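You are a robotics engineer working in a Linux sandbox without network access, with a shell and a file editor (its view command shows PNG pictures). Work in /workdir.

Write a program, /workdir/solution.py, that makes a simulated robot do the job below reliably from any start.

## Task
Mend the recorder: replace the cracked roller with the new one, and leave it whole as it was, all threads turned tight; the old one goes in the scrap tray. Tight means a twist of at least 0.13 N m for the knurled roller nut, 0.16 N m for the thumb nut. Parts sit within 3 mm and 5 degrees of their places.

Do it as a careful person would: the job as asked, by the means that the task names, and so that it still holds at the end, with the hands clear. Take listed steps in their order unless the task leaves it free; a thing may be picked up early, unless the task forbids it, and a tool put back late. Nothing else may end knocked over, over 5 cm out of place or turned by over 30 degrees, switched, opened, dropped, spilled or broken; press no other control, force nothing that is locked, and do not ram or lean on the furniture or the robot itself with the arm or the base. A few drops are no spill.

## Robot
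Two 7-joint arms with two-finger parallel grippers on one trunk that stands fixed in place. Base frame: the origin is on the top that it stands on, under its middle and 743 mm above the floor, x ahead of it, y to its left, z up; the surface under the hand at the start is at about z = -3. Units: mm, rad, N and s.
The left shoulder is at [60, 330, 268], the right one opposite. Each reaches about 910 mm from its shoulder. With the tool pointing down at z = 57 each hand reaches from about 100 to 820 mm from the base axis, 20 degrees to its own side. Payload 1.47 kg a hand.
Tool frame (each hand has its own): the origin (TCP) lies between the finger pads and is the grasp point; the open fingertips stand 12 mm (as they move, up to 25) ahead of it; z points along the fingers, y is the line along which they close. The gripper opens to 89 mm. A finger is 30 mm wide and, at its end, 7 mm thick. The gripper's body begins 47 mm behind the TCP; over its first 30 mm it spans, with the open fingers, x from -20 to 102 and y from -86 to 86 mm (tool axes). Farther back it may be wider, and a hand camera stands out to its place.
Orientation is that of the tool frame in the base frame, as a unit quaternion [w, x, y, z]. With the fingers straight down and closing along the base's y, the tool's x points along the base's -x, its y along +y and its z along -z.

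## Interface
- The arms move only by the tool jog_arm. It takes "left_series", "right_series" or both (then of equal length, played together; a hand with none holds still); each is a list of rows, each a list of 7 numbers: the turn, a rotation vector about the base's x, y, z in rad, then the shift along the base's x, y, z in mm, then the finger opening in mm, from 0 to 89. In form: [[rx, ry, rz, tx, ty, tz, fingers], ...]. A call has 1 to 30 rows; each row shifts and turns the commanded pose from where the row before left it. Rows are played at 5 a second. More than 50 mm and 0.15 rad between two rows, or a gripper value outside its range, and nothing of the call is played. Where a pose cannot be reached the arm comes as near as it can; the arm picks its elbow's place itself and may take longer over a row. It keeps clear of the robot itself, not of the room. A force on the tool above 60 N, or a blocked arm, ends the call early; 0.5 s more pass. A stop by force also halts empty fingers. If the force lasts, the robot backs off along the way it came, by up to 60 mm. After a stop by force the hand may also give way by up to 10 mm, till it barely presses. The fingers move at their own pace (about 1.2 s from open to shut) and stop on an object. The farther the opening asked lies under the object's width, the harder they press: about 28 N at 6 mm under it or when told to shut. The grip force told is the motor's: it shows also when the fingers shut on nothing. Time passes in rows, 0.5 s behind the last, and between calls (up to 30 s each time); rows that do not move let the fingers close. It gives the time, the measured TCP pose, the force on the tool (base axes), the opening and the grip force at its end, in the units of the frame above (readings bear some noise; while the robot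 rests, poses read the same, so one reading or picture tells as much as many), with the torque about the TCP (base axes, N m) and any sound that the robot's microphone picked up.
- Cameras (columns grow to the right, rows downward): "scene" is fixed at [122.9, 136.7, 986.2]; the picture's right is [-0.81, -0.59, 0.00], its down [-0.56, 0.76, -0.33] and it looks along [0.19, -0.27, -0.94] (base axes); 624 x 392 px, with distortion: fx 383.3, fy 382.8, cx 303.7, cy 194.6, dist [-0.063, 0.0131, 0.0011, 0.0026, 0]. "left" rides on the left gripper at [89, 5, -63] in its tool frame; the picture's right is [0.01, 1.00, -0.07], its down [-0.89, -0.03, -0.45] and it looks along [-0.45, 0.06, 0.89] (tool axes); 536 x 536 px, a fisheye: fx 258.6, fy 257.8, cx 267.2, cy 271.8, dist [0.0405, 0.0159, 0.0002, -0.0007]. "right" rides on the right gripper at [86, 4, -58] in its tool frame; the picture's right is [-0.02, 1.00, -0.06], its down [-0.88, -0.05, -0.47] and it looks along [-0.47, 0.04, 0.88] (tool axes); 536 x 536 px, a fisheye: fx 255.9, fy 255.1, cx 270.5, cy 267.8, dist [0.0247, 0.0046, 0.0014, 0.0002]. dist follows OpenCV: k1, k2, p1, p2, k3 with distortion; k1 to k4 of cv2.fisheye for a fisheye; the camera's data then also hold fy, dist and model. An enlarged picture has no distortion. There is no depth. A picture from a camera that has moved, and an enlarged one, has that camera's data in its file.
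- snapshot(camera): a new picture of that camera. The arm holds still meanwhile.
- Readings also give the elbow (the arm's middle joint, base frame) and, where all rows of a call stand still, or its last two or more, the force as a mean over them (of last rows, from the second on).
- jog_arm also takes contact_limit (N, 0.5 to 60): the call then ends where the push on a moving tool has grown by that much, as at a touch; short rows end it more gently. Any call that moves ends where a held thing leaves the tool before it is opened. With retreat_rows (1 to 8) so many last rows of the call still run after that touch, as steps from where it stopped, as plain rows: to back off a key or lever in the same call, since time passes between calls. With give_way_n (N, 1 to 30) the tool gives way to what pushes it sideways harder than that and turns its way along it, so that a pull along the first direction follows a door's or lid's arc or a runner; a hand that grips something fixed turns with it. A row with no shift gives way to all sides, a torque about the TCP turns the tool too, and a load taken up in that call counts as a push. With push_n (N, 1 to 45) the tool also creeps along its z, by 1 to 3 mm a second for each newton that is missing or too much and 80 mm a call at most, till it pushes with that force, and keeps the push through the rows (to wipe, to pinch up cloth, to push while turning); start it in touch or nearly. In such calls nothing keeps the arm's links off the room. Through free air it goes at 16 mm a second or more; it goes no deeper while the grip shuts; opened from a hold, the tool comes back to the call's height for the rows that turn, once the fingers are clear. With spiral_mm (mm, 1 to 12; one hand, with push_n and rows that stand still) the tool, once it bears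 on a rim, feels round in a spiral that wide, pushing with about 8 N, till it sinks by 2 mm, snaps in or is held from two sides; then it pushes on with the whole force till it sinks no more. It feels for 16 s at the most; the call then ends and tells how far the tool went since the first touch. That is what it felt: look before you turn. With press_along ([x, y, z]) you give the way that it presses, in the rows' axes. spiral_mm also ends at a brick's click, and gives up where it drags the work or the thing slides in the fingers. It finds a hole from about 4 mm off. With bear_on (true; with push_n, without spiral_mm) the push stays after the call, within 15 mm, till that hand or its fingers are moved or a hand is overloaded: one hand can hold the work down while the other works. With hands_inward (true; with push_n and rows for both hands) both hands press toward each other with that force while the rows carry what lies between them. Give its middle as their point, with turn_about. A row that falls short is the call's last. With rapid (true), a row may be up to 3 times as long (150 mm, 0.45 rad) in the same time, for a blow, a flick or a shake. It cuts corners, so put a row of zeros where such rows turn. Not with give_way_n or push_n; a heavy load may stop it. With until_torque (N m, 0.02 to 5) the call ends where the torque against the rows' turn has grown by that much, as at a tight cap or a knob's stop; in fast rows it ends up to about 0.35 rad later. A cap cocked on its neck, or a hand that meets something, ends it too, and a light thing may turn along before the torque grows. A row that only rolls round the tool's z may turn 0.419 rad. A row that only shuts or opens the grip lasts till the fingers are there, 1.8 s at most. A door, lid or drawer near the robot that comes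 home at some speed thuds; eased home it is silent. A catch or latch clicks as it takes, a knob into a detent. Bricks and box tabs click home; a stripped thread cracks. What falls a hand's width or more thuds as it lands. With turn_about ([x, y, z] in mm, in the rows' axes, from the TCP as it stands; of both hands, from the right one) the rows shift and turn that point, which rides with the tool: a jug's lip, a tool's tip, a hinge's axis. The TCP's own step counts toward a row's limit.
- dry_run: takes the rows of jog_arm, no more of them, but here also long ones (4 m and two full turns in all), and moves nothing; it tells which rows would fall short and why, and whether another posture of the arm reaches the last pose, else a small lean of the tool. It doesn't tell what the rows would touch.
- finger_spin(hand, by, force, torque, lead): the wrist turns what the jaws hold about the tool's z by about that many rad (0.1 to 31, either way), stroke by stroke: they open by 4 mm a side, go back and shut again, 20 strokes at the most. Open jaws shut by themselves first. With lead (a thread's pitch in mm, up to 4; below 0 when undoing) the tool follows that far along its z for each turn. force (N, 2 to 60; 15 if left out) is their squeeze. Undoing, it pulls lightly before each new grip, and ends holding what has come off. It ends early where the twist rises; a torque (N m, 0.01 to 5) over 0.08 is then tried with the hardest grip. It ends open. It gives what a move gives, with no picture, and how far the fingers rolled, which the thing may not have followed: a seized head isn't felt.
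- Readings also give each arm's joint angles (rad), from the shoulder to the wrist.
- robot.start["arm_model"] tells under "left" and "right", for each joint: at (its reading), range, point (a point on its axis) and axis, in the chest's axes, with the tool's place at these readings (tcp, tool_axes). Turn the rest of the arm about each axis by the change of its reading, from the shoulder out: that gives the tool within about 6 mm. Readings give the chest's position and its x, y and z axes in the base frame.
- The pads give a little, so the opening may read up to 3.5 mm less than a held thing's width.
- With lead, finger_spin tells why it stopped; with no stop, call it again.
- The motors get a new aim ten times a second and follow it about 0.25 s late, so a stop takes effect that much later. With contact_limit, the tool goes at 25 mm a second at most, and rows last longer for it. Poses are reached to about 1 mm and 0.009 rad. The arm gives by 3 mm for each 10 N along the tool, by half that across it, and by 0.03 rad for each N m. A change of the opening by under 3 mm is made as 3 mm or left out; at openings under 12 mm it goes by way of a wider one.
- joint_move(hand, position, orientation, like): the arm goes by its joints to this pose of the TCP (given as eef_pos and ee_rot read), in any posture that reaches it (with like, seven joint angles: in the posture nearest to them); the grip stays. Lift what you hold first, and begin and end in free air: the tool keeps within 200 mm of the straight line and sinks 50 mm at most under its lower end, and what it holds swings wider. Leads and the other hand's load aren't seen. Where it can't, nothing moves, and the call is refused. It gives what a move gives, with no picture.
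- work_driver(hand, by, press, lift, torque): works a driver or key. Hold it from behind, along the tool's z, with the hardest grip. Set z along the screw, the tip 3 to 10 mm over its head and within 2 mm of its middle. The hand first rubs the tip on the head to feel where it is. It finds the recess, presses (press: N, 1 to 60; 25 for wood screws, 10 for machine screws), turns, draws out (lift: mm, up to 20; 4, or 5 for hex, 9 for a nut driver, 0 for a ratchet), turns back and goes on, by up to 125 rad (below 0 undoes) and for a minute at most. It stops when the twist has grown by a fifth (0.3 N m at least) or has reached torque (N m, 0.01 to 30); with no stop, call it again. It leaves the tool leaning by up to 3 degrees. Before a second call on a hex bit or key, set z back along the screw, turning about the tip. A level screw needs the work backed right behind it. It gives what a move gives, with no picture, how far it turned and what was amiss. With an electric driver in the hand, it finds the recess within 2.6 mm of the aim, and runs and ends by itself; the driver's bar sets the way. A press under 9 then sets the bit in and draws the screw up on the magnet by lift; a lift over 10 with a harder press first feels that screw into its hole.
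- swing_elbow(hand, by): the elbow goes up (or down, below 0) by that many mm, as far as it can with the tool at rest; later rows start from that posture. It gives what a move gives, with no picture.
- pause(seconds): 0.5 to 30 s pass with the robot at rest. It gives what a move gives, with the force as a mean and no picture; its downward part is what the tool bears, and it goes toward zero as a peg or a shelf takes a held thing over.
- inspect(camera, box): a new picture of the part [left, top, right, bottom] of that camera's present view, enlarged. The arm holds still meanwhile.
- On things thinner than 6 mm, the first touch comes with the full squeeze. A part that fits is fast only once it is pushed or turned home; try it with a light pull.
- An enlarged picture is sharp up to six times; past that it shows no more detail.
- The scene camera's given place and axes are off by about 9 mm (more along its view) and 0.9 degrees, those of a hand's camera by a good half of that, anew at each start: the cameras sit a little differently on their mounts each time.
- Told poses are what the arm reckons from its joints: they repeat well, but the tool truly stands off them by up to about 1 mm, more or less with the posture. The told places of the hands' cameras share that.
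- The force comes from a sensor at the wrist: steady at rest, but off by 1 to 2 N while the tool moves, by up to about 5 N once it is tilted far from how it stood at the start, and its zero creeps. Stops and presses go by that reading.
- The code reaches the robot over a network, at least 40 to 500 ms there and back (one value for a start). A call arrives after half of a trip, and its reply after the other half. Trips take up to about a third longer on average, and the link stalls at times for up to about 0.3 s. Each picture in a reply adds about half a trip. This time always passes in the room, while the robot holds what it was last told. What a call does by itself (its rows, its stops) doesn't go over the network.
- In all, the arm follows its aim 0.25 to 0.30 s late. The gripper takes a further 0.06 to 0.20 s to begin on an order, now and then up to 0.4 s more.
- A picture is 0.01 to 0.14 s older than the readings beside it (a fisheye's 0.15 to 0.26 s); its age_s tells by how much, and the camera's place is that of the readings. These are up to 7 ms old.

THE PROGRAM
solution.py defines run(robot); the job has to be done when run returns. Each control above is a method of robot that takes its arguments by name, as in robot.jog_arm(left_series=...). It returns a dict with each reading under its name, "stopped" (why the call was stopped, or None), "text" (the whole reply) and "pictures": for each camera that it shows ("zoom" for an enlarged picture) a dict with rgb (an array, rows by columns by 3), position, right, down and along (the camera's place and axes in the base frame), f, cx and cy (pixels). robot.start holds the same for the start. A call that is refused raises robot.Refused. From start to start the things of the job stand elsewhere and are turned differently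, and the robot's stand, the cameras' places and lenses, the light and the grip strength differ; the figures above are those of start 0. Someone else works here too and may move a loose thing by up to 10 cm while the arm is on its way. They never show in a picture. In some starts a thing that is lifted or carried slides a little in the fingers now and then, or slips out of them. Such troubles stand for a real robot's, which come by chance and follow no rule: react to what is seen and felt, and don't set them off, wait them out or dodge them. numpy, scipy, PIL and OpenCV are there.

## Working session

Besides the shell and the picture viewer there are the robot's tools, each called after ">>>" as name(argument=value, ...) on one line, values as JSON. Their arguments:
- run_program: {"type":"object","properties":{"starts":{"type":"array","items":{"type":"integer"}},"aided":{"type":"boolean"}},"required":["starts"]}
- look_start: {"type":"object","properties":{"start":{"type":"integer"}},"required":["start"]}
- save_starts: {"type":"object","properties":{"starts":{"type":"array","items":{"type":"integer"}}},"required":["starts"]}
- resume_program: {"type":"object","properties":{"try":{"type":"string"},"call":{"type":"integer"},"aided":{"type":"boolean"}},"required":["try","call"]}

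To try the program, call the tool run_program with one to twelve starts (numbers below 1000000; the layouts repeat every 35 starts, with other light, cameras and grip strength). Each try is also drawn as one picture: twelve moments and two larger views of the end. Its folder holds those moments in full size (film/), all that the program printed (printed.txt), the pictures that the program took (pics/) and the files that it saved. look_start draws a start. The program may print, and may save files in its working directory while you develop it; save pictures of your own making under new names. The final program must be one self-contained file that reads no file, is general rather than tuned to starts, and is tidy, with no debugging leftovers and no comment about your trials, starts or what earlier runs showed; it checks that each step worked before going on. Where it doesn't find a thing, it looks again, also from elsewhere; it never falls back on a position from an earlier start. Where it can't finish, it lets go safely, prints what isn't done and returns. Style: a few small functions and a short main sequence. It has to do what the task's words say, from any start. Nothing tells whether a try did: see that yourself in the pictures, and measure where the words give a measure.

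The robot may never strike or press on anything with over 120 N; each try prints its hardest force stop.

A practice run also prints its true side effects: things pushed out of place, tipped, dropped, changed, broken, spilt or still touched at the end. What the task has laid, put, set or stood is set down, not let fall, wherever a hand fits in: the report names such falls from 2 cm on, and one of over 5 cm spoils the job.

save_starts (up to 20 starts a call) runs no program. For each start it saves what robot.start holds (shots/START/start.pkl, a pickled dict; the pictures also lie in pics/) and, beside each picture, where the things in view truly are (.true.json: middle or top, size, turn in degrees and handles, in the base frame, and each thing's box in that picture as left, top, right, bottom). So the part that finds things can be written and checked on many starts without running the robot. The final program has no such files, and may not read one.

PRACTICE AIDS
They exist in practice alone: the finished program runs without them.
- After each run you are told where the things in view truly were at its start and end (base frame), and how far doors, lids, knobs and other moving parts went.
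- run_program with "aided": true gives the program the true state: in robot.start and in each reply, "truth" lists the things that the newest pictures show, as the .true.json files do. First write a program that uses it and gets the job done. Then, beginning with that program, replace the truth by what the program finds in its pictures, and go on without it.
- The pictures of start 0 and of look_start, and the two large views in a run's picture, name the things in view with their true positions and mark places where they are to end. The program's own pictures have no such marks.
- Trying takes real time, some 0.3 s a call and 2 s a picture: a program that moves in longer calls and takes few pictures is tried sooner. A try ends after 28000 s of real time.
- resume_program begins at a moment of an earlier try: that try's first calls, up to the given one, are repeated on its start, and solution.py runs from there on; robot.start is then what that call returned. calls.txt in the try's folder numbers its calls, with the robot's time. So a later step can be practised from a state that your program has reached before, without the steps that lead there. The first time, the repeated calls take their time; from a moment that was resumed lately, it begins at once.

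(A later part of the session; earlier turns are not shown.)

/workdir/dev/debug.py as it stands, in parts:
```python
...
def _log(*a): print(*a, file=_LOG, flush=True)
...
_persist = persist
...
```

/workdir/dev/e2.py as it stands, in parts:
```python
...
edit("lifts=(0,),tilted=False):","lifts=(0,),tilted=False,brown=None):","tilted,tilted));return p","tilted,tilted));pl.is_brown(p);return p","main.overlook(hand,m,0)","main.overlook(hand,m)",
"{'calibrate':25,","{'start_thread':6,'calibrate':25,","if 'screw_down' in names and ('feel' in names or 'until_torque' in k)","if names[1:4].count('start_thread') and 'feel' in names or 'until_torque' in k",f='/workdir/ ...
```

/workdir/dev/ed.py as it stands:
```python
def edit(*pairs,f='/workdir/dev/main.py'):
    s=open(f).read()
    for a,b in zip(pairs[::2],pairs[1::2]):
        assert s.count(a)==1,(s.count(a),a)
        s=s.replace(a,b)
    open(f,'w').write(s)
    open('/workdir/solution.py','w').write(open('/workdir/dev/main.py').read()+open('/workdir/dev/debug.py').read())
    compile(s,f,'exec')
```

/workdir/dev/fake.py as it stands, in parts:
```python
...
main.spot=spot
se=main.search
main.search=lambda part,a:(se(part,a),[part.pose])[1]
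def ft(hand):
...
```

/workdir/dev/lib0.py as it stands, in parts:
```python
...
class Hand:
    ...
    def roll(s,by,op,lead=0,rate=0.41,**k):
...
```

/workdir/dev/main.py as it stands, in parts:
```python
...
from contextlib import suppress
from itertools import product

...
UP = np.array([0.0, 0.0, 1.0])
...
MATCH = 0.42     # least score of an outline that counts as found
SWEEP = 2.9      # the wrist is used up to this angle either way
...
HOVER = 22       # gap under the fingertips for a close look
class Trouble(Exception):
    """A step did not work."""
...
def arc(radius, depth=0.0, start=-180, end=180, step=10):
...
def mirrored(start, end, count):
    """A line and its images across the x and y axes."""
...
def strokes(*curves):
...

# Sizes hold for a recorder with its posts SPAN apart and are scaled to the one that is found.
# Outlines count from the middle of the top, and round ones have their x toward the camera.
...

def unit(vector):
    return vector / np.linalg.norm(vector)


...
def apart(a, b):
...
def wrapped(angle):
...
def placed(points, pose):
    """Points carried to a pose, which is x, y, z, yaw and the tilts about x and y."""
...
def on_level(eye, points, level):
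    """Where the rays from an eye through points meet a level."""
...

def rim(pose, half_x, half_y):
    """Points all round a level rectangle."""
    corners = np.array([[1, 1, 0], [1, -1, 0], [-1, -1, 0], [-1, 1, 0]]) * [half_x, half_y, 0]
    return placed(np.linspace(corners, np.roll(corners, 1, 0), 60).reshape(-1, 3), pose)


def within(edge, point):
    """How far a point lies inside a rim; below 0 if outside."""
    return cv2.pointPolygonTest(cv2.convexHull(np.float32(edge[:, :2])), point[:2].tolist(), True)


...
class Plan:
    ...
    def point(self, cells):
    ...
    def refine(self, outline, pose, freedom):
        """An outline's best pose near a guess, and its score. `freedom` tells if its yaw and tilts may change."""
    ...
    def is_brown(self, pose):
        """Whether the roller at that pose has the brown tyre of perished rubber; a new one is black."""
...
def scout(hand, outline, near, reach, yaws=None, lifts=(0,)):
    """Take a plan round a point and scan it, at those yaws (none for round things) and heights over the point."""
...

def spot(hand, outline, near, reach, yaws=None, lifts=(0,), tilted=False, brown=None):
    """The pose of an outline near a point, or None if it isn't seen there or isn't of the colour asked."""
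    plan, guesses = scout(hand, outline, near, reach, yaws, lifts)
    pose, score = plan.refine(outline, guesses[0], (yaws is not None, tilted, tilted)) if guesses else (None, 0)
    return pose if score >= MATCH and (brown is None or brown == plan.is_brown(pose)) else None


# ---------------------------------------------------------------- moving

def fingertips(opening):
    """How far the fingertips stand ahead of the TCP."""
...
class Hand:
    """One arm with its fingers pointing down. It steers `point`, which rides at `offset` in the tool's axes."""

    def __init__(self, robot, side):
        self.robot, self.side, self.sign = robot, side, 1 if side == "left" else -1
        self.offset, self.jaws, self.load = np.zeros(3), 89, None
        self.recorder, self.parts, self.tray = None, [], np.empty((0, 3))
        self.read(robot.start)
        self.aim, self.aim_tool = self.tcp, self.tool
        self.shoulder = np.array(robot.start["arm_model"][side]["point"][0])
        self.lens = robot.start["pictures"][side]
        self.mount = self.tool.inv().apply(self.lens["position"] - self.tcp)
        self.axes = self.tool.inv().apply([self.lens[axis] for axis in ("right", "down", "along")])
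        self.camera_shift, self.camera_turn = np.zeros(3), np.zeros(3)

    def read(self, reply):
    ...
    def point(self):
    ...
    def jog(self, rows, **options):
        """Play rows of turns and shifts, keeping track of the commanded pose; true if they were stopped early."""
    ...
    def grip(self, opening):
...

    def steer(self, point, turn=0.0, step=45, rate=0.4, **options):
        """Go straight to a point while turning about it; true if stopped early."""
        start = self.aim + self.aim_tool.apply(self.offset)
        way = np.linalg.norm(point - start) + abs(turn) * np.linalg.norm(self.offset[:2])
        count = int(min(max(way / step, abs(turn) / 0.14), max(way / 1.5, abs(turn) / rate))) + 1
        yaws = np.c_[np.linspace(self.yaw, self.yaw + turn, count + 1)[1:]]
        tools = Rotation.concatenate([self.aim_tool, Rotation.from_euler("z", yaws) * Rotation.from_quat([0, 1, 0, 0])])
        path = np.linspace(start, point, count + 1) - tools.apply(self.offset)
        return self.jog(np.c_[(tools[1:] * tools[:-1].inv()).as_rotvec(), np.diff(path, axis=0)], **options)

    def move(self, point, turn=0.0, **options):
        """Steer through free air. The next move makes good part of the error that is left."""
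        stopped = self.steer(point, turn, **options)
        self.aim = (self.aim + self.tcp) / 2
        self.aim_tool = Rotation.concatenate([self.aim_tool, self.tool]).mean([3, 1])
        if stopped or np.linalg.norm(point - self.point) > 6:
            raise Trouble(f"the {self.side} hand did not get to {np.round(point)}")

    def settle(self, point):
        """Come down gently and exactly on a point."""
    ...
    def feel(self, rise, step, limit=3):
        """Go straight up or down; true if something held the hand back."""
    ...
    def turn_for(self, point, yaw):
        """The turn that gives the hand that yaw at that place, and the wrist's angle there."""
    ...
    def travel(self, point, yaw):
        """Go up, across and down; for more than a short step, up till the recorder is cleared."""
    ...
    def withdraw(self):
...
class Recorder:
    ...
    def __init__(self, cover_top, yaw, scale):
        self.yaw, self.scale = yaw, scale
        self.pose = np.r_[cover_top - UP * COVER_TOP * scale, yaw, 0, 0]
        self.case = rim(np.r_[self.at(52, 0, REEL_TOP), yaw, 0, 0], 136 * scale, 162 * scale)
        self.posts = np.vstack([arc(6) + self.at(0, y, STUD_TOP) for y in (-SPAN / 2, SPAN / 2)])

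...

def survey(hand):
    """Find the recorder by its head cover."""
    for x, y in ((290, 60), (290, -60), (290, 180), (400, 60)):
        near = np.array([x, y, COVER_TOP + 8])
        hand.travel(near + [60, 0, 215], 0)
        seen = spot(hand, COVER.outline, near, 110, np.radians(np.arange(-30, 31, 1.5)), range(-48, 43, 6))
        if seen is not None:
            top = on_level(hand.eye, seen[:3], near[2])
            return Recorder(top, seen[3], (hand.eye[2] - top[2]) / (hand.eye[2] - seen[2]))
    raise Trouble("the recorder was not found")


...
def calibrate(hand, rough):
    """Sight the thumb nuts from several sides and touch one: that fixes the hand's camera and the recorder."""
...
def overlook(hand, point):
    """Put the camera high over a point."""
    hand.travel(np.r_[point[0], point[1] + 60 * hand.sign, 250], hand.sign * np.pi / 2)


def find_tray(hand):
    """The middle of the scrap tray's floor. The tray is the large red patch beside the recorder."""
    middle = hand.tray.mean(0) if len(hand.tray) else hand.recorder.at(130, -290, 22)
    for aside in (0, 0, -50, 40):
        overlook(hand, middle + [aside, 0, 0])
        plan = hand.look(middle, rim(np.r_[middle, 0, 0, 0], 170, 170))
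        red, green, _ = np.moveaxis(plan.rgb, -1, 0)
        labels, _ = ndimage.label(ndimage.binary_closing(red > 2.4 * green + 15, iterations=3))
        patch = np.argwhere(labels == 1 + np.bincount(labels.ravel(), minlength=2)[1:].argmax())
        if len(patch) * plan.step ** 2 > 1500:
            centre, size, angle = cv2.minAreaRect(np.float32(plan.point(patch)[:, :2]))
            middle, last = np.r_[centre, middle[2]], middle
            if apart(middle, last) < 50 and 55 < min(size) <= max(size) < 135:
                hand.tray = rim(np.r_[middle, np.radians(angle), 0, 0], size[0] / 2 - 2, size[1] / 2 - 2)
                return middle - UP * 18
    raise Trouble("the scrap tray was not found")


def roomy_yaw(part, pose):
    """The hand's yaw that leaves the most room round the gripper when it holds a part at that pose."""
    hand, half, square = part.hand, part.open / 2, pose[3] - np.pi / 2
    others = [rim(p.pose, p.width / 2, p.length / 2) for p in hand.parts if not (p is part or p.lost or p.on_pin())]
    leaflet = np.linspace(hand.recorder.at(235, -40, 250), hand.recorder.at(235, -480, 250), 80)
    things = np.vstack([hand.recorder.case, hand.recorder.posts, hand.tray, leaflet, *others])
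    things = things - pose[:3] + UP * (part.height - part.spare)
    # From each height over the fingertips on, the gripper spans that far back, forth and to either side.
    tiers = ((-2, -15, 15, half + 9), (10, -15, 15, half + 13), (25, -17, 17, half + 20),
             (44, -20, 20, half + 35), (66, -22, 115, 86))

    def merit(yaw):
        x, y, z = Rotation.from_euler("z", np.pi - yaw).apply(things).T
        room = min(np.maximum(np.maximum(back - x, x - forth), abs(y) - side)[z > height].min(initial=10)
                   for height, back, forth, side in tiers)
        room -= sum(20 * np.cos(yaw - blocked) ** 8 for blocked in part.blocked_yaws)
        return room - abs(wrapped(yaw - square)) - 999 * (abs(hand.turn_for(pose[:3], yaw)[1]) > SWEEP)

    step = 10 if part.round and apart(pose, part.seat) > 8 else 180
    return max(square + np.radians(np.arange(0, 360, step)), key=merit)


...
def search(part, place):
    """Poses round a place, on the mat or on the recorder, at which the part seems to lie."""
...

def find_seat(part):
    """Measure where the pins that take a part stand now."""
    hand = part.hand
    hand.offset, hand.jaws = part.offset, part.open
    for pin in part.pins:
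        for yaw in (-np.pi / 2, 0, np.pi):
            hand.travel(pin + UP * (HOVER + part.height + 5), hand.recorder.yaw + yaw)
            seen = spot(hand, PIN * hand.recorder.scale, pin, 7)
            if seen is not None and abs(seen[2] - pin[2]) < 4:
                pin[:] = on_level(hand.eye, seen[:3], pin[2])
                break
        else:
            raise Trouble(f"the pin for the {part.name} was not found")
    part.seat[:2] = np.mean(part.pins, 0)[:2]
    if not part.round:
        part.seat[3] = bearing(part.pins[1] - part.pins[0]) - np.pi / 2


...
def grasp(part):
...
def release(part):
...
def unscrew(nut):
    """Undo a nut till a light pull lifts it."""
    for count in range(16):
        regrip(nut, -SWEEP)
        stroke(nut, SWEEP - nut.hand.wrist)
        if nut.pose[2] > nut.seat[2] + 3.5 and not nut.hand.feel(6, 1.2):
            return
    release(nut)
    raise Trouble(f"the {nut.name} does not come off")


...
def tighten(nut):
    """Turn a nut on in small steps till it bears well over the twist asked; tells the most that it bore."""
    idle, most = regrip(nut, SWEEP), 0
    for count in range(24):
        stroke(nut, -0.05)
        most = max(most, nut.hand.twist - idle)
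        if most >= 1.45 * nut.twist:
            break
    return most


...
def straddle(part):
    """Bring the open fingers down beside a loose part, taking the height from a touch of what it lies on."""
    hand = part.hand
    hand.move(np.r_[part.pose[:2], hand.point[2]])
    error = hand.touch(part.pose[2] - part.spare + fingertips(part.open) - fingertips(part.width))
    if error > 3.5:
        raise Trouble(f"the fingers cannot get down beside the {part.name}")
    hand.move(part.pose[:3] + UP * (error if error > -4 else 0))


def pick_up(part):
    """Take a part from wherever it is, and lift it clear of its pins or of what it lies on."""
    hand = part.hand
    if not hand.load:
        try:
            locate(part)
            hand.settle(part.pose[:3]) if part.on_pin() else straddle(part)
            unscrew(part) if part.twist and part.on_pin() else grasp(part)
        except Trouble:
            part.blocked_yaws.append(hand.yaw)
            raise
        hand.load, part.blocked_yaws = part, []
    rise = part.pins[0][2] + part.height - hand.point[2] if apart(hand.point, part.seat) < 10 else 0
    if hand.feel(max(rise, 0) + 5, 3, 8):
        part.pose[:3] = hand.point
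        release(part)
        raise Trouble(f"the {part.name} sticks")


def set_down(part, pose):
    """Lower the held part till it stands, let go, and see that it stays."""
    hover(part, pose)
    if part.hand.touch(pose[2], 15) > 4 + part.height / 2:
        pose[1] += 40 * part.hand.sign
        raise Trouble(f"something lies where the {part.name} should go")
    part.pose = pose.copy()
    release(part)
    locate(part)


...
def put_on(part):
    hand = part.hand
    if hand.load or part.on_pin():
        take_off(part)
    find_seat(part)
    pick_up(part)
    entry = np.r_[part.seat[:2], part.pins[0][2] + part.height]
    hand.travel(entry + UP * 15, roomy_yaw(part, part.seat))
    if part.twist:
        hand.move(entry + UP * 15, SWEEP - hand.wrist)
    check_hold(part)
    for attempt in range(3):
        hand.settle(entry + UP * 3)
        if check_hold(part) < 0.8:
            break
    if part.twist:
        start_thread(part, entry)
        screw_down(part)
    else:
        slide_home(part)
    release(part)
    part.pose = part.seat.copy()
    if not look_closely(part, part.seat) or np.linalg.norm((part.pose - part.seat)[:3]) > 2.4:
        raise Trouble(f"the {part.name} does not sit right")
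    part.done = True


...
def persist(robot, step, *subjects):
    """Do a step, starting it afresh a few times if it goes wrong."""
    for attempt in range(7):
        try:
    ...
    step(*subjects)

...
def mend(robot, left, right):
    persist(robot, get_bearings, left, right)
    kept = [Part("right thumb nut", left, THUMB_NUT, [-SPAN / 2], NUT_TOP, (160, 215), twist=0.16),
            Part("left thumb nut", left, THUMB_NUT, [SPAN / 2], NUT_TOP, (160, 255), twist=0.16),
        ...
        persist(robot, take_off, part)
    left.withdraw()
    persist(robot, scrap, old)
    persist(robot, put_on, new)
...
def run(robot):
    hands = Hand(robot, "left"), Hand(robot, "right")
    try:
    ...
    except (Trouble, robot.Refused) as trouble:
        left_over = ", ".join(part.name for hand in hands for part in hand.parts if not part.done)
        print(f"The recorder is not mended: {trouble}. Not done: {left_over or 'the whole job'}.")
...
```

View /workdir/dev/m.png

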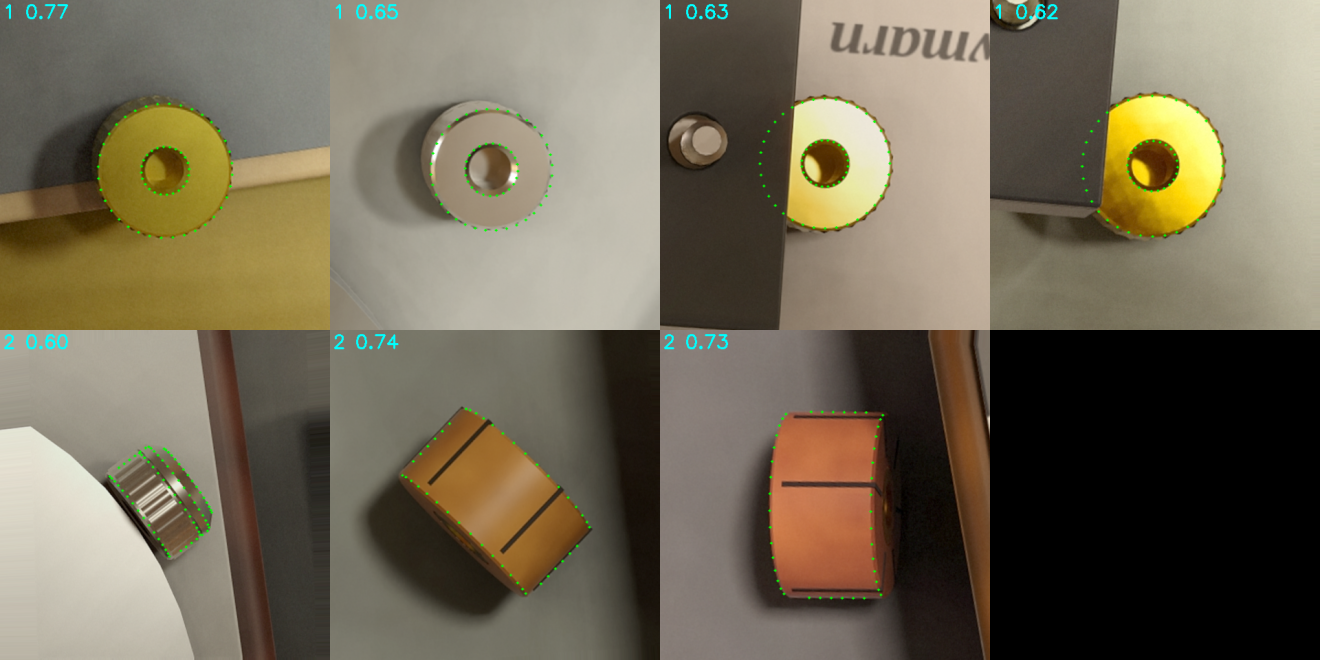

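```bash
cd /workdir/dev && cat > p1.py <<'E'
from ed import edit
s=open('main.py').read()
def between(a,b): i=s.index(a);return s[i:s.index(b,i)]
edit(
'from itertools import product','from itertools import islice, product',
between('# Sizes hold for a recorder','def unit('),
'''def upturned(nut):
    return nut._replace(outline=strokes(arc(nut.width / 2 - 0.2), arc(4.1, step=15)), lean=1.25)


def on_side(shape, *rings):
    """A round shape lying with its top toward y. Each of its rings is a radius and a depth under the top."""
    radius, length = shape.width / 2, shape.height
    edges = [arc(r, 0, 10, 170, 20)[:, [0, 2, 1]] + [0, length / 2 - depth, -radius] for r, depth in rings]
    flanks = mirrored([radius, 0, -radius], [radius, length / 3, -radius], 2 + len(rings))
    return Shape(strokes(*edges, *flanks), shape.width, length, shape.width, radius - 7, lean=0.8)


# Sizes hold for a recorder with its posts SPAN apart and are scaled to the one that is found. Heights count from
# the mat. Outlines count from the middle of the top, and round ones have their x toward the camera. `spare` is how
# much of a part is left under the fingertips, and `lean` how far a fallen part is tilted to drop on its next face.
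Shape = namedtuple("Shape", "outline width length height spare lean", defaults=[0.0])
THUMB_NUT = Shape(strokes(arc(9.58), arc(11.64, 2.06), arc(11.7, 4.2, -60, 60)), 23.3, 23.3, 13.1, 2.5)
ROLLER_NUT = Shape(strokes(arc(7.6), arc(9.65, 2.05)), 19.2, 19.2, 11.1, 2.5)
WASHER = Shape(strokes(arc(13.6, 0.55, 90, 270), arc(13.6, 4.55, -90, 90), arc(4.1, step=20)), 27.3, 27.3, 5.0, 1.2)
ROLLER = Shape(strokes(arc(16.18, 0.6, 90, 270), arc(16.1, 17.2, -80, 80), arc(6.83, 0.4)), 32.3, 32.3, 17.2, 2.5)
COVER = Shape(strokes(*mirrored([27.1, 0, 0], [27.1, 86, 0], 7), *mirrored([0, 86.3, 0], [27, 86.3, 0], 7),
                      *mirrored([13.1, 0, 0], [13.1, 52, 0], 3)), 54.5, 173.0, 27.0, 8.0)
FALLEN_THUMB_NUT = upturned(THUMB_NUT), on_side(THUMB_NUT, (9.6, 0), (11.6, 2.1), (11.7, 4.2), (11.5, 13.1))
FALLEN_ROLLER_NUT = upturned(ROLLER_NUT), on_side(ROLLER_NUT, (7.6, 0), (9.6, 2.1), (9.7, 4.2), (9.5, 11.1))
FALLEN_ROLLER = (on_side(ROLLER, (16, 0.3), (16, 16.9)),)
PIN = strokes(arc(2.0, step=20), arc(3.1, 1.5, 60, 300, 20), *mirrored([0, 3.08, -1.5], [0, 3.08, -6.5], 3))
TYRE = strokes(arc(11.5, 0, -35, 35, 5), arc(11.5, 0, 145, 215, 5))
SPAN, SPINDLE_Y = 145.0, -30.1
NUT_TOP, STUD_TOP, COVER_TOP, SPINDLE_TOP, REEL_TOP, DECK_TOP = 129.0, 123.8, 115.9, 99.4, 80.0, 67.0

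# What stands in the gripper's way, in the recorder's frame: x, y, top, and a radius or two half sides.
CASE = (52, 0, DECK_TOP, 136, 162)
FIXTURES = (CASE,
            (112, 81, REEL_TOP, 65), (112, -81, REEL_TOP, 65), (112, 81, 90, 10), (112, -81, 90, 10),  # reels, hubs
            (0, SPAN / 2, STUD_TOP, 5), (0, -SPAN / 2, STUD_TOP, 5),  # posts
            (0, -20, SPINDLE_TOP, 4, 13), (3, 33, 90, 8, 20),  # spindle with capstan, heads
            (-59, 61, 90, 10, 80), (240, -260, 250, 5, 220))  # keys, leaflet
# Where each hand has room to turn a fallen part over: x, y and the way it leans.
TURNING_PLACES = {"left": (165, 336, np.pi / 2), "right": (0, -245, 0.0)}


''',
between('def rim(pose','def within('),
'''def rim(pose, half_x, half_y=None):
    """Points all round a level circle or rectangle."""
    if half_y is None:
        return placed(arc(half_x, step=3), pose)
    corners = np.array([[1, 1, 0], [1, -1, 0], [-1, -1, 0], [-1, 1, 0]]) * [half_x, half_y, 0]
    return placed(np.linspace(corners, np.roll(corners, 1, 0), 60).reshape(-1, 3), pose)


''',
between('def spot(hand','# ---------------------------------------------------------------- moving'),
'''def best_fit(hand, outline, near, reach, yaws=None, lifts=(0,), tilted=False, brown=None):
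    """The best pose of an outline near a point, and its score, which is 0 if it isn't of the colour asked."""
    plan, guesses = scout(hand, outline, near, reach, yaws, lifts)
    pose, score = plan.refine(outline, guesses[0], (yaws is not None, tilted, tilted)) if guesses else (None, 0)
    return pose, score if score and (brown is None or brown == plan.is_brown(pose)) else 0


def spot(*where, **options):
    """The pose that best_fit gives, or None if the outline isn't seen there."""
    pose, score = best_fit(*where, **options)
    return pose if score >= MATCH else None


''',
'def __init__(self, robot, side):','def __init__(self, robot, side, parts):',
'None, [], np.empty((0, 3))','None, parts, np.empty((0, 3))',
between('    def steer(self','    def move(self'),
'''    def steer(self, point, turn=0.0, lean=0.0, step=45, rate=0.4, **options):
        """Go straight to a point while turning about it, to end leaning away from the camera; true if stopped early."""
        start, leaning = self.aim + self.aim_tool.apply(self.offset), np.arcsin(self.aim_tool.apply([1, 0, 0])[2])
        way = np.linalg.norm(point - start) + abs(turn) * np.linalg.norm(self.offset[:2])
        count = min(max(way / step, abs(turn) / 0.14), max(way / 1.5, abs(turn) / rate)) + abs(lean - leaning) / 0.1
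        angles = np.linspace([leaning, self.yaw], [lean, self.yaw + turn], int(count) + 2)
        tools = Rotation.concatenate([self.aim_tool, Rotation.from_euler("yz", angles[1:] + [np.pi, 0])])
        path = np.linspace(start, point, len(angles)) - tools.apply(self.offset)
        return self.jog(np.c_[(tools[1:] * tools[:-1].inv()).as_rotvec(), np.diff(path, axis=0)], **options)

''',
between('        self.case = rim(','def survey('),
'''        self.rims = [rim(np.r_[self.at(x, y, top), yaw, 0, 0], *np.multiply(size, scale))
                     for x, y, top, *size in FIXTURES]
        self.case = self.rims[FIXTURES.index(CASE)]

    def at(self, x, y, z):
        return placed(np.array([x, y, z]) * self.scale, self.pose)


class Part:
    """A part, the hand that works it, the y of its pins, its top's height on them, and where it is laid aside."""

    def __init__(self, name, hand, shape, pins, top, rest, fallen=(), twist=0.0, brown=None):
        recorder = hand.recorder
        self.name, self.hand, self.shapes, self.twist, self.brown = name, hand, (shape, *fallen), twist, brown
        self.pins = [recorder.at(0, y, SPINDLE_TOP if y == SPINDLE_Y else STUD_TOP) for y in pins]
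        self.seat = np.r_[recorder.at(0, np.mean(pins), top), recorder.yaw, 0, 0]
        self.rest = np.r_[recorder.at(*rest, shape.height), recorder.yaw, 0, 0]
        self.pose, self.lost, self.done, self.failed_yaws = self.seat.copy(), False, False, []
        self.assume(shape)
        hand.parts.append(self)

    def assume(self, shape):
        """Take the part to lie as one of its shapes."""
        self.outline, self.width, self.length, self.height, self.spare = (
            size * self.hand.recorder.scale for size in shape[:-1])
        self.lean, self.round = shape.lean, shape.width == shape.length
        self.open = self.width + (14 if shape is COVER else 9)
        self.offset = np.array([0, 0, fingertips(self.width) + self.spare - self.height])

    def on_pin(self):
        return apart(self.pose, self.seat) < 8

    def yaws(self, yaw, degrees, step=1.5):
        return None if self.round else yaw + np.radians(np.arange(-degrees, degrees + 1, step))

    def surroundings(self):
        """The rims of the fixtures and of the other parts."""
        return self.hand.recorder.rims + [rim(other.pose, other.width / 2, None if other.round else other.length / 2)
                                          for other in self.hand.parts if not (other is self or other.lost)]


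''',
'size[0] / 2 - 2, size[1] / 2 - 2)','size[0] / 2, size[1] / 2)',
'point[1] + 60 * hand.sign, 250]','point[1] + 70 * hand.sign, 250]',
between('def roomy_yaw(','def find_seat('),
'''def roomy_grip(part, pose):
    """The hand's yaw, and the part's shift across the pads, that leave the gripper most room at that pose."""
    hand, half, square = part.hand, part.open / 2, pose[3] - np.pi / 2
    things = np.vstack([hand.tray, *part.surroundings()]) - pose[:3] + UP * (part.height - part.spare)
    # From each height over the fingertips on, the gripper spans that far back, forth and to either side.
    tiers = ((-1, -15, 15, half + 8), (10, -15, 15, half + 13), (25, -17, 17, half + 20),
             (44, -20, 20, half + 35), (62, -22, 22, half + 50), (62, 0, 115, 35), (90, -45, 115, 86))

    def merit(grip):
        yaw, shift = grip
        x, y, z = (Rotation.from_euler("z", np.pi - yaw).apply(things) + [shift, 0, 0]).T
        room = min(np.maximum(np.maximum(back - x, x - forth), abs(y) - side)[z > height].min(initial=20)
                   for height, back, forth, side in tiers)
        awkwardness = abs(wrapped(yaw - square)) + 0.4 * abs(shift + 7 * bool(part.lean))
        doubt = sum(8 * np.cos(yaw - failed) ** 8 for failed in part.failed_yaws)
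        return 10 * np.tanh(room / 5) - awkwardness - doubt - 999 * (abs(hand.turn_for(pose[:3], yaw)[1]) > SWEEP)

    loose = apart(pose, part.seat) > 8
    yaws = square + np.radians(np.arange(0, 360, 10 if part.round and loose else 180))
    return max(product(yaws, (-11, -7, -4, 0, 4, 7, 11) if loose and not hand.load else [0]), key=merit)


def hover(part, pose):
    """Bring the hand over a pose, ready to put the part there or to take it."""
    hand, (yaw, shift) = part.hand, roomy_grip(part, pose)
    if not hand.load:
        hand.offset, hand.jaws = part.offset + [shift, 0, 0], part.open
    hand.travel(pose[:3] + UP * (HOVER + max(part.height - part.spare, 10)), yaw)


def look_closely(part, pose):
    """Hover over a place and, if the part is there, note exactly where."""
    hover(part, pose)
    seen = spot(part.hand, part.outline, pose[:3], 10, part.yaws(pose[3], 6), range(-8, 9, 4), brown=part.brown)
    part.lost = seen is None
    if not part.lost:
        level = pose[2] if abs(seen[2] - pose[2]) < 2.5 else seen[2]
        part.pose = np.r_[on_level(part.hand.eye, seen[:3], level), (part.seat if part.round else seen)[3:]]
    return not part.lost


def floor_under(part, point):
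    """The height of what a part would lie on at that point."""
    tops = [edge[0, 2] for edge in part.surroundings() if within(edge, point) > 0]
    return max(tops, default=part.hand.recorder.pose[2])


def candidates(part):
    """Things of a part's size that lie on the mat or on the recorder, from its last place outward."""
    hand, recorder, tried = part.hand, part.hand.recorder, []
    grid = [recorder.at(x, y, 0) for x in (-30, 130) for y in range(-330, 331, 165)]
    lifts = np.array([-4, COVER.height, DECK_TOP, REEL_TOP, COVER_TOP]) * recorder.scale
    for place in [part.pose, *sorted(grid, key=lambda point: apart(point, part.pose))[:6]]:
        part.assume(part.shapes[0])
        overlook(hand, place)
        guesses = scout(hand, part.outline, np.r_[place[:2], part.rest[2]], 130, part.yaws(0, 90), lifts)[1]
        resting = [guess for guess in guesses[:150]
                   if abs(guess[2] - part.height - floor_under(part, guess)) < part.length / 4]
        for guess in islice((g for g in resting if all(apart(g, other) > 10 for other in tried)), 6):
            tried.append(guess)
            yield guess


def identify(part, guess):
    """Look straight down at a thing, and if it is the part, lying on whichever face, look closely."""
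    fits = []
    overlook(part.hand, guess)
    for shape in part.shapes:
        part.assume(shape)
        near = guess[:3] + UP * (shape.height - part.shapes[0].height)
        yaws = part.yaws(0, 180, 5) if part.lean else part.yaws(guess[3], 3)
        fits.append((shape, *best_fit(part.hand, part.outline, near, 14, yaws, (-8, 0, 8), brown=part.brown)))
    shape, pose, score = max(fits, key=lambda fit: fit[2])
    part.assume(shape)
    return score >= MATCH and look_closely(part, pose)


def locate(part):
    """Find a part: where it was last, or else anywhere round that place. Ends hovering over it."""
    if part.on_pin():
        part.assume(part.shapes[0])
    if (part.on_pin() or not part.lost) and look_closely(part, part.seat if part.on_pin() else part.pose):
        return
    if not any(identify(part, guess) for guess in candidates(part)):
        raise Trouble(f"the {part.name} was not found")


''',
'''    hand.move(np.r_[part.pose[:2], hand.point[2]])
    error''','''    hover(part, part.pose)
    hand.settle(np.r_[part.pose[:2], hand.point[2] - 10])
    error''',
between('def pick_up(','def set_down('),
'''def tip_over(part):
    """Lay a held part down with the hand leaning, so that it drops on its next face."""
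    hand, (x, y, yaw) = part.hand, TURNING_PLACES[part.hand.side]
    above = hand.recorder.at(x, y, 45) + UP * part.height
    hand.travel(above, hand.recorder.yaw + yaw)
    hand.move(above, lean=part.lean)
    hand.feel(-45 - part.height, 2)
    release(part)
    part.pose[:2], part.lost = above[:2], True
    hand.feel(50, 5, 10)


def uncover(fallen):
    """Fetch a nut that fell close to the head cover, taking the cover off for that."""
    robot = fallen.hand.robot
    in_the_way = [part for part in fallen.hand.parts[:3] if part.on_pin()]
    to_refit = [part for part in reversed(in_the_way) if part.done]
    fallen.failed_yaws = []
    for part in [*in_the_way, fallen]:
        persist(robot, take_off, part)
    for part in to_refit:
        persist(robot, put_on, part)


def seize(part):
    """Find a part and get hold of it, unscrewing it if it is a nut on its pin."""
    hand, cover = part.hand, part.hand.parts[2]
    if part.failed_yaws and cover.on_pin() and not part.on_pin() and within(hand.recorder.case, part.pose) > 0:
        uncover(part)
    try:
        locate(part)
        hand.settle(part.pose[:3]) if part.on_pin() else straddle(part)
        unscrew(part) if part.twist and part.on_pin() else grasp(part)
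    except Trouble:
        part.failed_yaws.append(hand.yaw)
        raise
    hand.load, part.done, part.failed_yaws = part, False, []


def pick_up(part):
    """Take a part from wherever it is, and lift it upright, clear of its pins or of what it lies on."""
    hand = part.hand
    if not hand.load:
        seize(part)
    rise = part.pins[0][2] + part.height - hand.point[2] if apart(hand.point, part.seat) < 10 else 0
    if hand.feel(max(rise, 0) + 5, 3, 8):
        part.pose[:3] = hand.point
        release(part)
        raise Trouble(f"the {part.name} sticks")
    if part.lean:
        tip_over(part)
        raise Trouble(f"the {part.name} had to be turned over")


''',
'roomy_yaw(part, part.seat))','roomy_grip(part, part.seat)[0])',
'''    for count in range(16):
        nut.pose[2] = max''','''    for count in range(24):
        nut.pose[2] = max''',
'for attempt in range(7):','for attempt in range(11):',
between('    kept = [Part(','    left.withdraw()\n    persist(robot, scrap'),
'''    kept = [Part("right thumb nut", left, THUMB_NUT, [-SPAN / 2], NUT_TOP, (165, 212), FALLEN_THUMB_NUT, twist=0.16),
            Part("left thumb nut", left, THUMB_NUT, [SPAN / 2], NUT_TOP, (165, 254), FALLEN_THUMB_NUT, twist=0.16),
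            Part("head cover", left, COVER, [-SPAN / 2, SPAN / 2], COVER_TOP, (78, 277)),
            Part("roller nut", left, ROLLER_NUT, [SPINDLE_Y], 104.7, (165, 294), FALLEN_ROLLER_NUT, twist=0.13),
            Part("washer", left, WASHER, [SPINDLE_Y], 93.7, (165, 336))]
    old = Part("cracked roller", right, ROLLER, [SPINDLE_Y], 88.9, (-20, -230), FALLEN_ROLLER, brown=True)
    new = Part("new roller", right, ROLLER, [SPINDLE_Y], 88.9, (-20, -230), FALLEN_ROLLER, brown=False)
    new.pose[:3], new.lost = right.recorder.at(80, -240, 0), True
    for part in filter(Part.on_pin, kept):
        persist(robot, take_off, part)
''',
'''    hands = Hand(robot, "left"), Hand(robot, "right")''','''    parts = []
    hands = Hand(robot, "left", parts), Hand(robot, "right", parts)''',
'part.name for hand in hands for part in hand.parts if','part.name for part in parts if',
)
E
python3 p1.py && python3 - <<'E'
from ed import edit
edit("""se=main.search
main.search=lambda part,a:(se(part,a),[part.pose])[1]""","""se=main.candidates
main.candidates=lambda part:(next(se(part),0),[part.pose])[1]
N=[0]
def bf(hand,outline,near,reach,yaws=None,lifts=(0,),brown=None):
    N[0]+=1;return spot(hand,outline,near,reach,yaws,lifts),.9 if N[0]==2 else .5
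main.best_fit=bf""",f='/workdir/dev/fake.py')
E
python3 fake.py; awk 'length>120' main.py; wc -l main.py
```

```text
Trying again: the new roller had to be turned over.
858 main.pyTraceback (most recent call last):
  File "/workdir/dev/fake.py", line 40, in <module>
    r=Robot();main.run(r);print(r.n)
              ~~~~~~~~^^^
  File "/workdir/dev/main.py", line 852, in run
    mend(robot, *hands)
    ~~~~^^^^^^^^^^^^^^^
  File "/workdir/dev/main.py", line 829, in mend
    persist(robot, put_on, new)
    ~~~~~~~^^^^^^^^^^^^^^^^^^^^
  File "/workdir/dev/main.py", line 802, in persist
    return step(*subjects)
  File "/workdir/dev/main.py", line 773, in put_on
    find_seat(part)
    ~~~~~~~~~^^^^^^
  File "/workdir/dev/main.py", line 572, in find_seat
    part.seat[3] = bearing(part.pins[1] - part.pins[0]) - np.pi / 2
                           ~~~~~~~~~^^^
IndexError: list index out of range
```

```bash
cd /workdir/dev && python3 - <<'E'
from ed import edit
edit("""    if not part.round:
        part.seat[3]""","""    if len(part.pins) == 2:
        part.seat[3]""")
E
python3 fake.py; cat > x2.py <<'E'

_N = {'right thumb nut': 2, 'left thumb nut': 1, 'head cover': 0, 'roller nut': 2, 'washer': 1, 'cracked roller': 1, 'new roller': 1}
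def _landed(robot, part):
    R = part.hand.recorder; key = part.name.replace('left ', '').replace('right ', '')
    T = robot._r.snapshot(camera=part.hand.side).get('truth') or []; _S['n'] += 1
    return [((Rotation.from_euler('z', -R.yaw).apply(np.array(t['centre']) - R.pose[:3]) / R.scale).round().astype(int).tolist(), t.get('tilt')) for t in T if key in t['name'] and 'centre' in t]
def _try(robot, step, part):
    t = _S['t']
    try: _persist(robot, step, part); ok = True
    except (Trouble, robot.Refused) as e: ok = False; _log('GAVE UP', e); part.hand.load = None; part.lost = True
    return ok, round(_S['t'] - t)
def persist(robot, step, part, *a):
    _S['loosen'] = _S['drop'] = False
    if a or sys._getframe(1).f_code.co_name != 'mend': return _persist(robot, step, part, *a)
    rng, hand = _S['rng'], part.hand; _S['part'] = part.name
    if step is put_on:
        if part.name != 'new roller': return
        step = take_off
    _log('=====', step.__name__, part.name, 'call', _S['n'], 't', _S['t'])
    ok, _ = _try(robot, step, part)
    for i in range(_N[part.name] or rng.random() < .4):
        if not ok or _S['t'] > 1500: break
        goal = part.pose.copy(); _try(robot, pick_up, part); u = rng.uniform(.1, 1)
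        p = np.r_[(part.seat * (1 - u) + goal * u)[:2], hand.recorder.at(0, 0, NUT_TOP)[2] + 42 - hand.offset[2]]
        with suppress(Trouble):
            hand.travel(p, hand.yaw); lean = rng.uniform(.2, .7) * (rng.random() < .5) * part.round
            hand.move(p + UP * 10 * lean, lean=lean); hand.grip(part.open); robot._r.pause(seconds=2); _S['n'] += 1; hand.grip(0)
        at = _landed(robot, part); _log('===== drill', part.name, 'call', _S['n'], 'u %.2f lean %.1f' % (u, lean), at)
        ok, t = _try(robot, step, part); _log('RESULT', part.name, ok, t, _landed(robot, part))
import builtins
def print(*a, **k):
    if k or a[0] == 'calls': builtins.print(*a, **k)
E
cat main.py debug.py x2.py > ../solution.py; cat > dr.py <<'E'
import glob,sys,re
for run in sorted(glob.glob(f'/workdir/runs/{sys.argv[1]}*')):
    tr=[];head=''
    for l in open(run+'/log.txt'):
        if l.startswith('====='):
            if tr: print(run.split('start')[1],head,'|',*tr)
            tr=[];head=re.sub(r' call','',l[6:].strip().replace('drill ','').replace(', ',','))
        if l.startswith('TROUBLE'): tr.append(next((v for k,v in (('slipped','S'),('get down','blk'),('turned over','TIP'),('not found','NF'),('missed','miss'),('did not get','reach'),('sticks','stk')) if k in l),l[8:40]))
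        if l.startswith('Traceback'): print('CRASH')
        if l.startswith('RESULT'): print(run.split('start')[1],head,'|',*tr,'|',*re.search(r'(True|False) (\d+)',l).groups(),re.findall(r'\], (\d+)\)',l));tr=[]
E
```

```text
Trying again: the new roller had to be turned over.
The roller nut is tight at 0.30 N m.
The left thumb nut is tight at 0.30 N m.
The right thumb nut is tight at 0.30 N m.
The recorder is mended.
372
```

```bash
cd /workdir/dev && cat > x3.py <<'E'

def mend(robot, left, right):
    _S['loosen'] = _S['drop'] = False
    right.withdraw(); calibrate(left, survey(left))
    kept = [Part("right thumb nut", left, THUMB_NUT, [-SPAN / 2], NUT_TOP, (165, 212), FALLEN_THUMB_NUT, twist=0.16),
            Part("left thumb nut", left, THUMB_NUT, [SPAN / 2], NUT_TOP, (165, 254), FALLEN_THUMB_NUT, twist=0.16),
            Part("head cover", left, COVER, [-SPAN / 2, SPAN / 2], COVER_TOP, (78, 277))]
    part = kept[0]; _S['part'] = part.name
    _try(robot, take_off, part)
    _log('===== drill', part.name)
    part.lean = 1.25
    with suppress(Trouble): pick_up(part)
    _log('LANDED', _landed(robot, part))
    ok, t = _try(robot, take_off, part); _log('RESULT', part.name, ok, t, _landed(robot, part))
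_tip = tip_over
def tip_over(part):
    _tip(part); _log('LANDED', _landed(part.hand.robot, part))
    if _S['t'] > 450: raise SystemExit
E
cat main.py debug.py x2.py x3.py > ../solution.py
```

```text
(no output)
```

>>> run_program(starts=[19,20,25], aided=true)

```text
start 19: the program ran to its end; ended at 386 s after 201 calls; force stops 0; side effects: none; picture: runs/022_start19/film.png
truly, at the start (base frame, mm): new roller middle [351.0, -228.0, 17.0], turned -135.0 degrees; head cover middle [310.0, 18.0, 115.0], turned -101.0 degrees; thumb nut middle [324.0, 93.0, 137.0], turned -101.0 degrees; thumb nut middle [295.0, -57.0, 137.0], turned -101.0 degrees; scrap tray top [406.0, -296.0, 12.0], turned 77.0 degrees; recorder middle [364.0, 7.0, 73.0], turned -101.0 degrees; recorder work board middle [368.0, 7.0, 2.0], turned -101.0 degrees; scrap tray middle [406.0, -296.0, 18.0], turned 77.0 degrees; leaflet middle [580.0, -289.0, 129.0], turned -101.0 degrees
truly, at the end (base frame, mm): new roller middle [351.0, -228.0, 17.0], turned -135.0 degrees; head cover middle [310.0, 18.0, 115.0], turned -101.0 degrees; thumb nut middle [324.0, 93.0, 137.0], turned -101.0 degrees; thumb nut middle [523.0, 204.0, 15.0], turned 13.0 degrees; scrap tray top [406.0, -296.0, 12.0], turned 77.0 degrees; scrap tray middle [406.0, -296.0, 18.0], turned 77.0 degrees; leaflet middle [580.0, -289.0, 129.0], turned -101.0 degrees; music stand desk middle [684.0, -697.0, 258.0], turned to 0.0 degrees (shut 0.0, open 55.0)
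truly, parts that move: music stand desk turns from 0 (shut) to 55 (open) degrees: 0 at the start, 0 to 0 on the way, 0 at the end; snare drum second tension screw turns from 0 (shut) to 360 (open) degrees: -0 at the start, -0 to -0 on the way, -0 at the end; snare drum third tension screw turns from 0 (shut) to 360 (open) degrees: -0 at the start, -0 to -0 on the way, -0 at the end; snare drum fourth tension screw turns from 0 (shut) to 360 (open) degrees: -0 at the start, -0 to -0 on the way, -0 at the end; snare drum first tension screw turns from 0 (shut) to 360 (open) degrees: -0 at the start, -0 to -0 on the way, -0 at the end; snare drum fifth tension screw turns from 0 (shut) to 360 (open) degrees: -0 at the start, -0 to -0 on the way, -0 at the end
calls 201 t 386.2 real 618

start 20: the program ran to its end; ended at 303 s after 157 calls; force stops 0; side effects: none; picture: runs/022_start20/film.png
truly, at the start (base frame, mm): new roller middle [436.0, -88.0, 14.0], turned 91.0 degrees; head cover middle [287.0, 135.0, 103.0], turned -77.0 degrees; thumb nut middle [272.0, 202.0, 122.0], turned -77.0 degrees; thumb nut middle [302.0, 68.0, 122.0], turned -77.0 degrees; scrap tray top [515.0, -133.0, 10.0], turned 89.0 degrees; recorder middle [336.0, 146.0, 65.0], turned -77.0 degrees; scrap tray middle [515.0, -133.0, 18.0], turned 89.0 degrees; recorder work board middle [341.0, 147.0, 0.0], turned -77.0 degrees; leaflet middle [654.0, -38.0, 127.0], turned -77.0 degrees
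truly, at the end (base frame, mm): new roller middle [436.0, -88.0, 14.0], turned 91.0 degrees; head cover middle [287.0, 135.0, 103.0], turned -77.0 degrees; thumb nut middle [272.0, 202.0, 122.0], turned -77.0 degrees; thumb nut middle [395.0, 366.0, 12.0], turned 26.0 degrees; scrap tray top [515.0, -133.0, 10.0], turned 89.0 degrees; recorder middle [336.0, 146.0, 65.0], turned -77.0 degrees; recorder work board middle [341.0, 147.0, 0.0], turned -77.0 degrees; scrap tray middle [515.0, -133.0, 18.0], turned 89.0 degrees
truly, parts that move: snare drum third tension screw turns from 0 (shut) to 360 (open) degrees: -0 at the start, -0 to -0 on the way, -0 at the end; snare drum second tension screw turns from 0 (shut) to 360 (open) degrees: -0 at the start, -0 to -0 on the way, -0 at the end; snare drum fourth tension screw turns from 0 (shut) to 360 (open) degrees: -0 at the start, -0 to -0 on the way, -0 at the end
calls 157 t 302.9 real 517

start 25: the program ran to its end; ended at 327 s after 172 calls; force stops 0; side effects: none; picture: runs/022_start25/film.png
truly, at the start (base frame, mm): new roller middle [412.0, -116.0, 11.0], turned -37.0 degrees; head cover middle [314.0, 91.0, 107.0], turned -88.0 degrees; thumb nut middle [312.0, 165.0, 128.0], turned -88.0 degrees; thumb nut middle [316.0, 16.0, 128.0], turned -88.0 degrees; scrap tray top [483.0, -202.0, 6.0], turned 90.0 degrees; recorder middle [368.0, 92.0, 66.0], turned -88.0 degrees; scrap tray middle [483.0, -202.0, 13.0], turned 90.0 degrees; leaflet middle [645.0, -149.0, 123.0], turned -88.0 degrees; recorder work board middle [373.0, 93.0, -4.0], turned -88.0 degrees
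truly, at the end (base frame, mm): new roller middle [412.0, -116.0, 11.0], turned -37.0 degrees; head cover middle [314.0, 91.0, 107.0], turned -88.0 degrees; thumb nut middle [312.0, 165.0, 128.0], turned -88.0 degrees; thumb nut middle [478.0, 313.0, 9.0], turned -41.0 degrees; scrap tray top [483.0, -202.0, 6.0], turned 90.0 degrees; scrap tray middle [483.0, -202.0, 13.0], turned 90.0 degrees; recorder middle [368.0, 92.0, 66.0], turned -88.0 degrees
truly, parts that move: snare drum third tension screw turns from 0 (shut) to 360 (open) degrees: -0 at the start, -0 to -0 on the way, -0 at the end; snare drum second tension screw turns from 0 (shut) to 360 (open) degrees: -0 at the start, -0 to -0 on the way, -0 at the end; snare drum fourth tension screw turns from 0 (shut) to 360 (open) degrees: -0 at the start, -0 to -0 on the way, -0 at the end
calls 172 t 326.7 real 561
```

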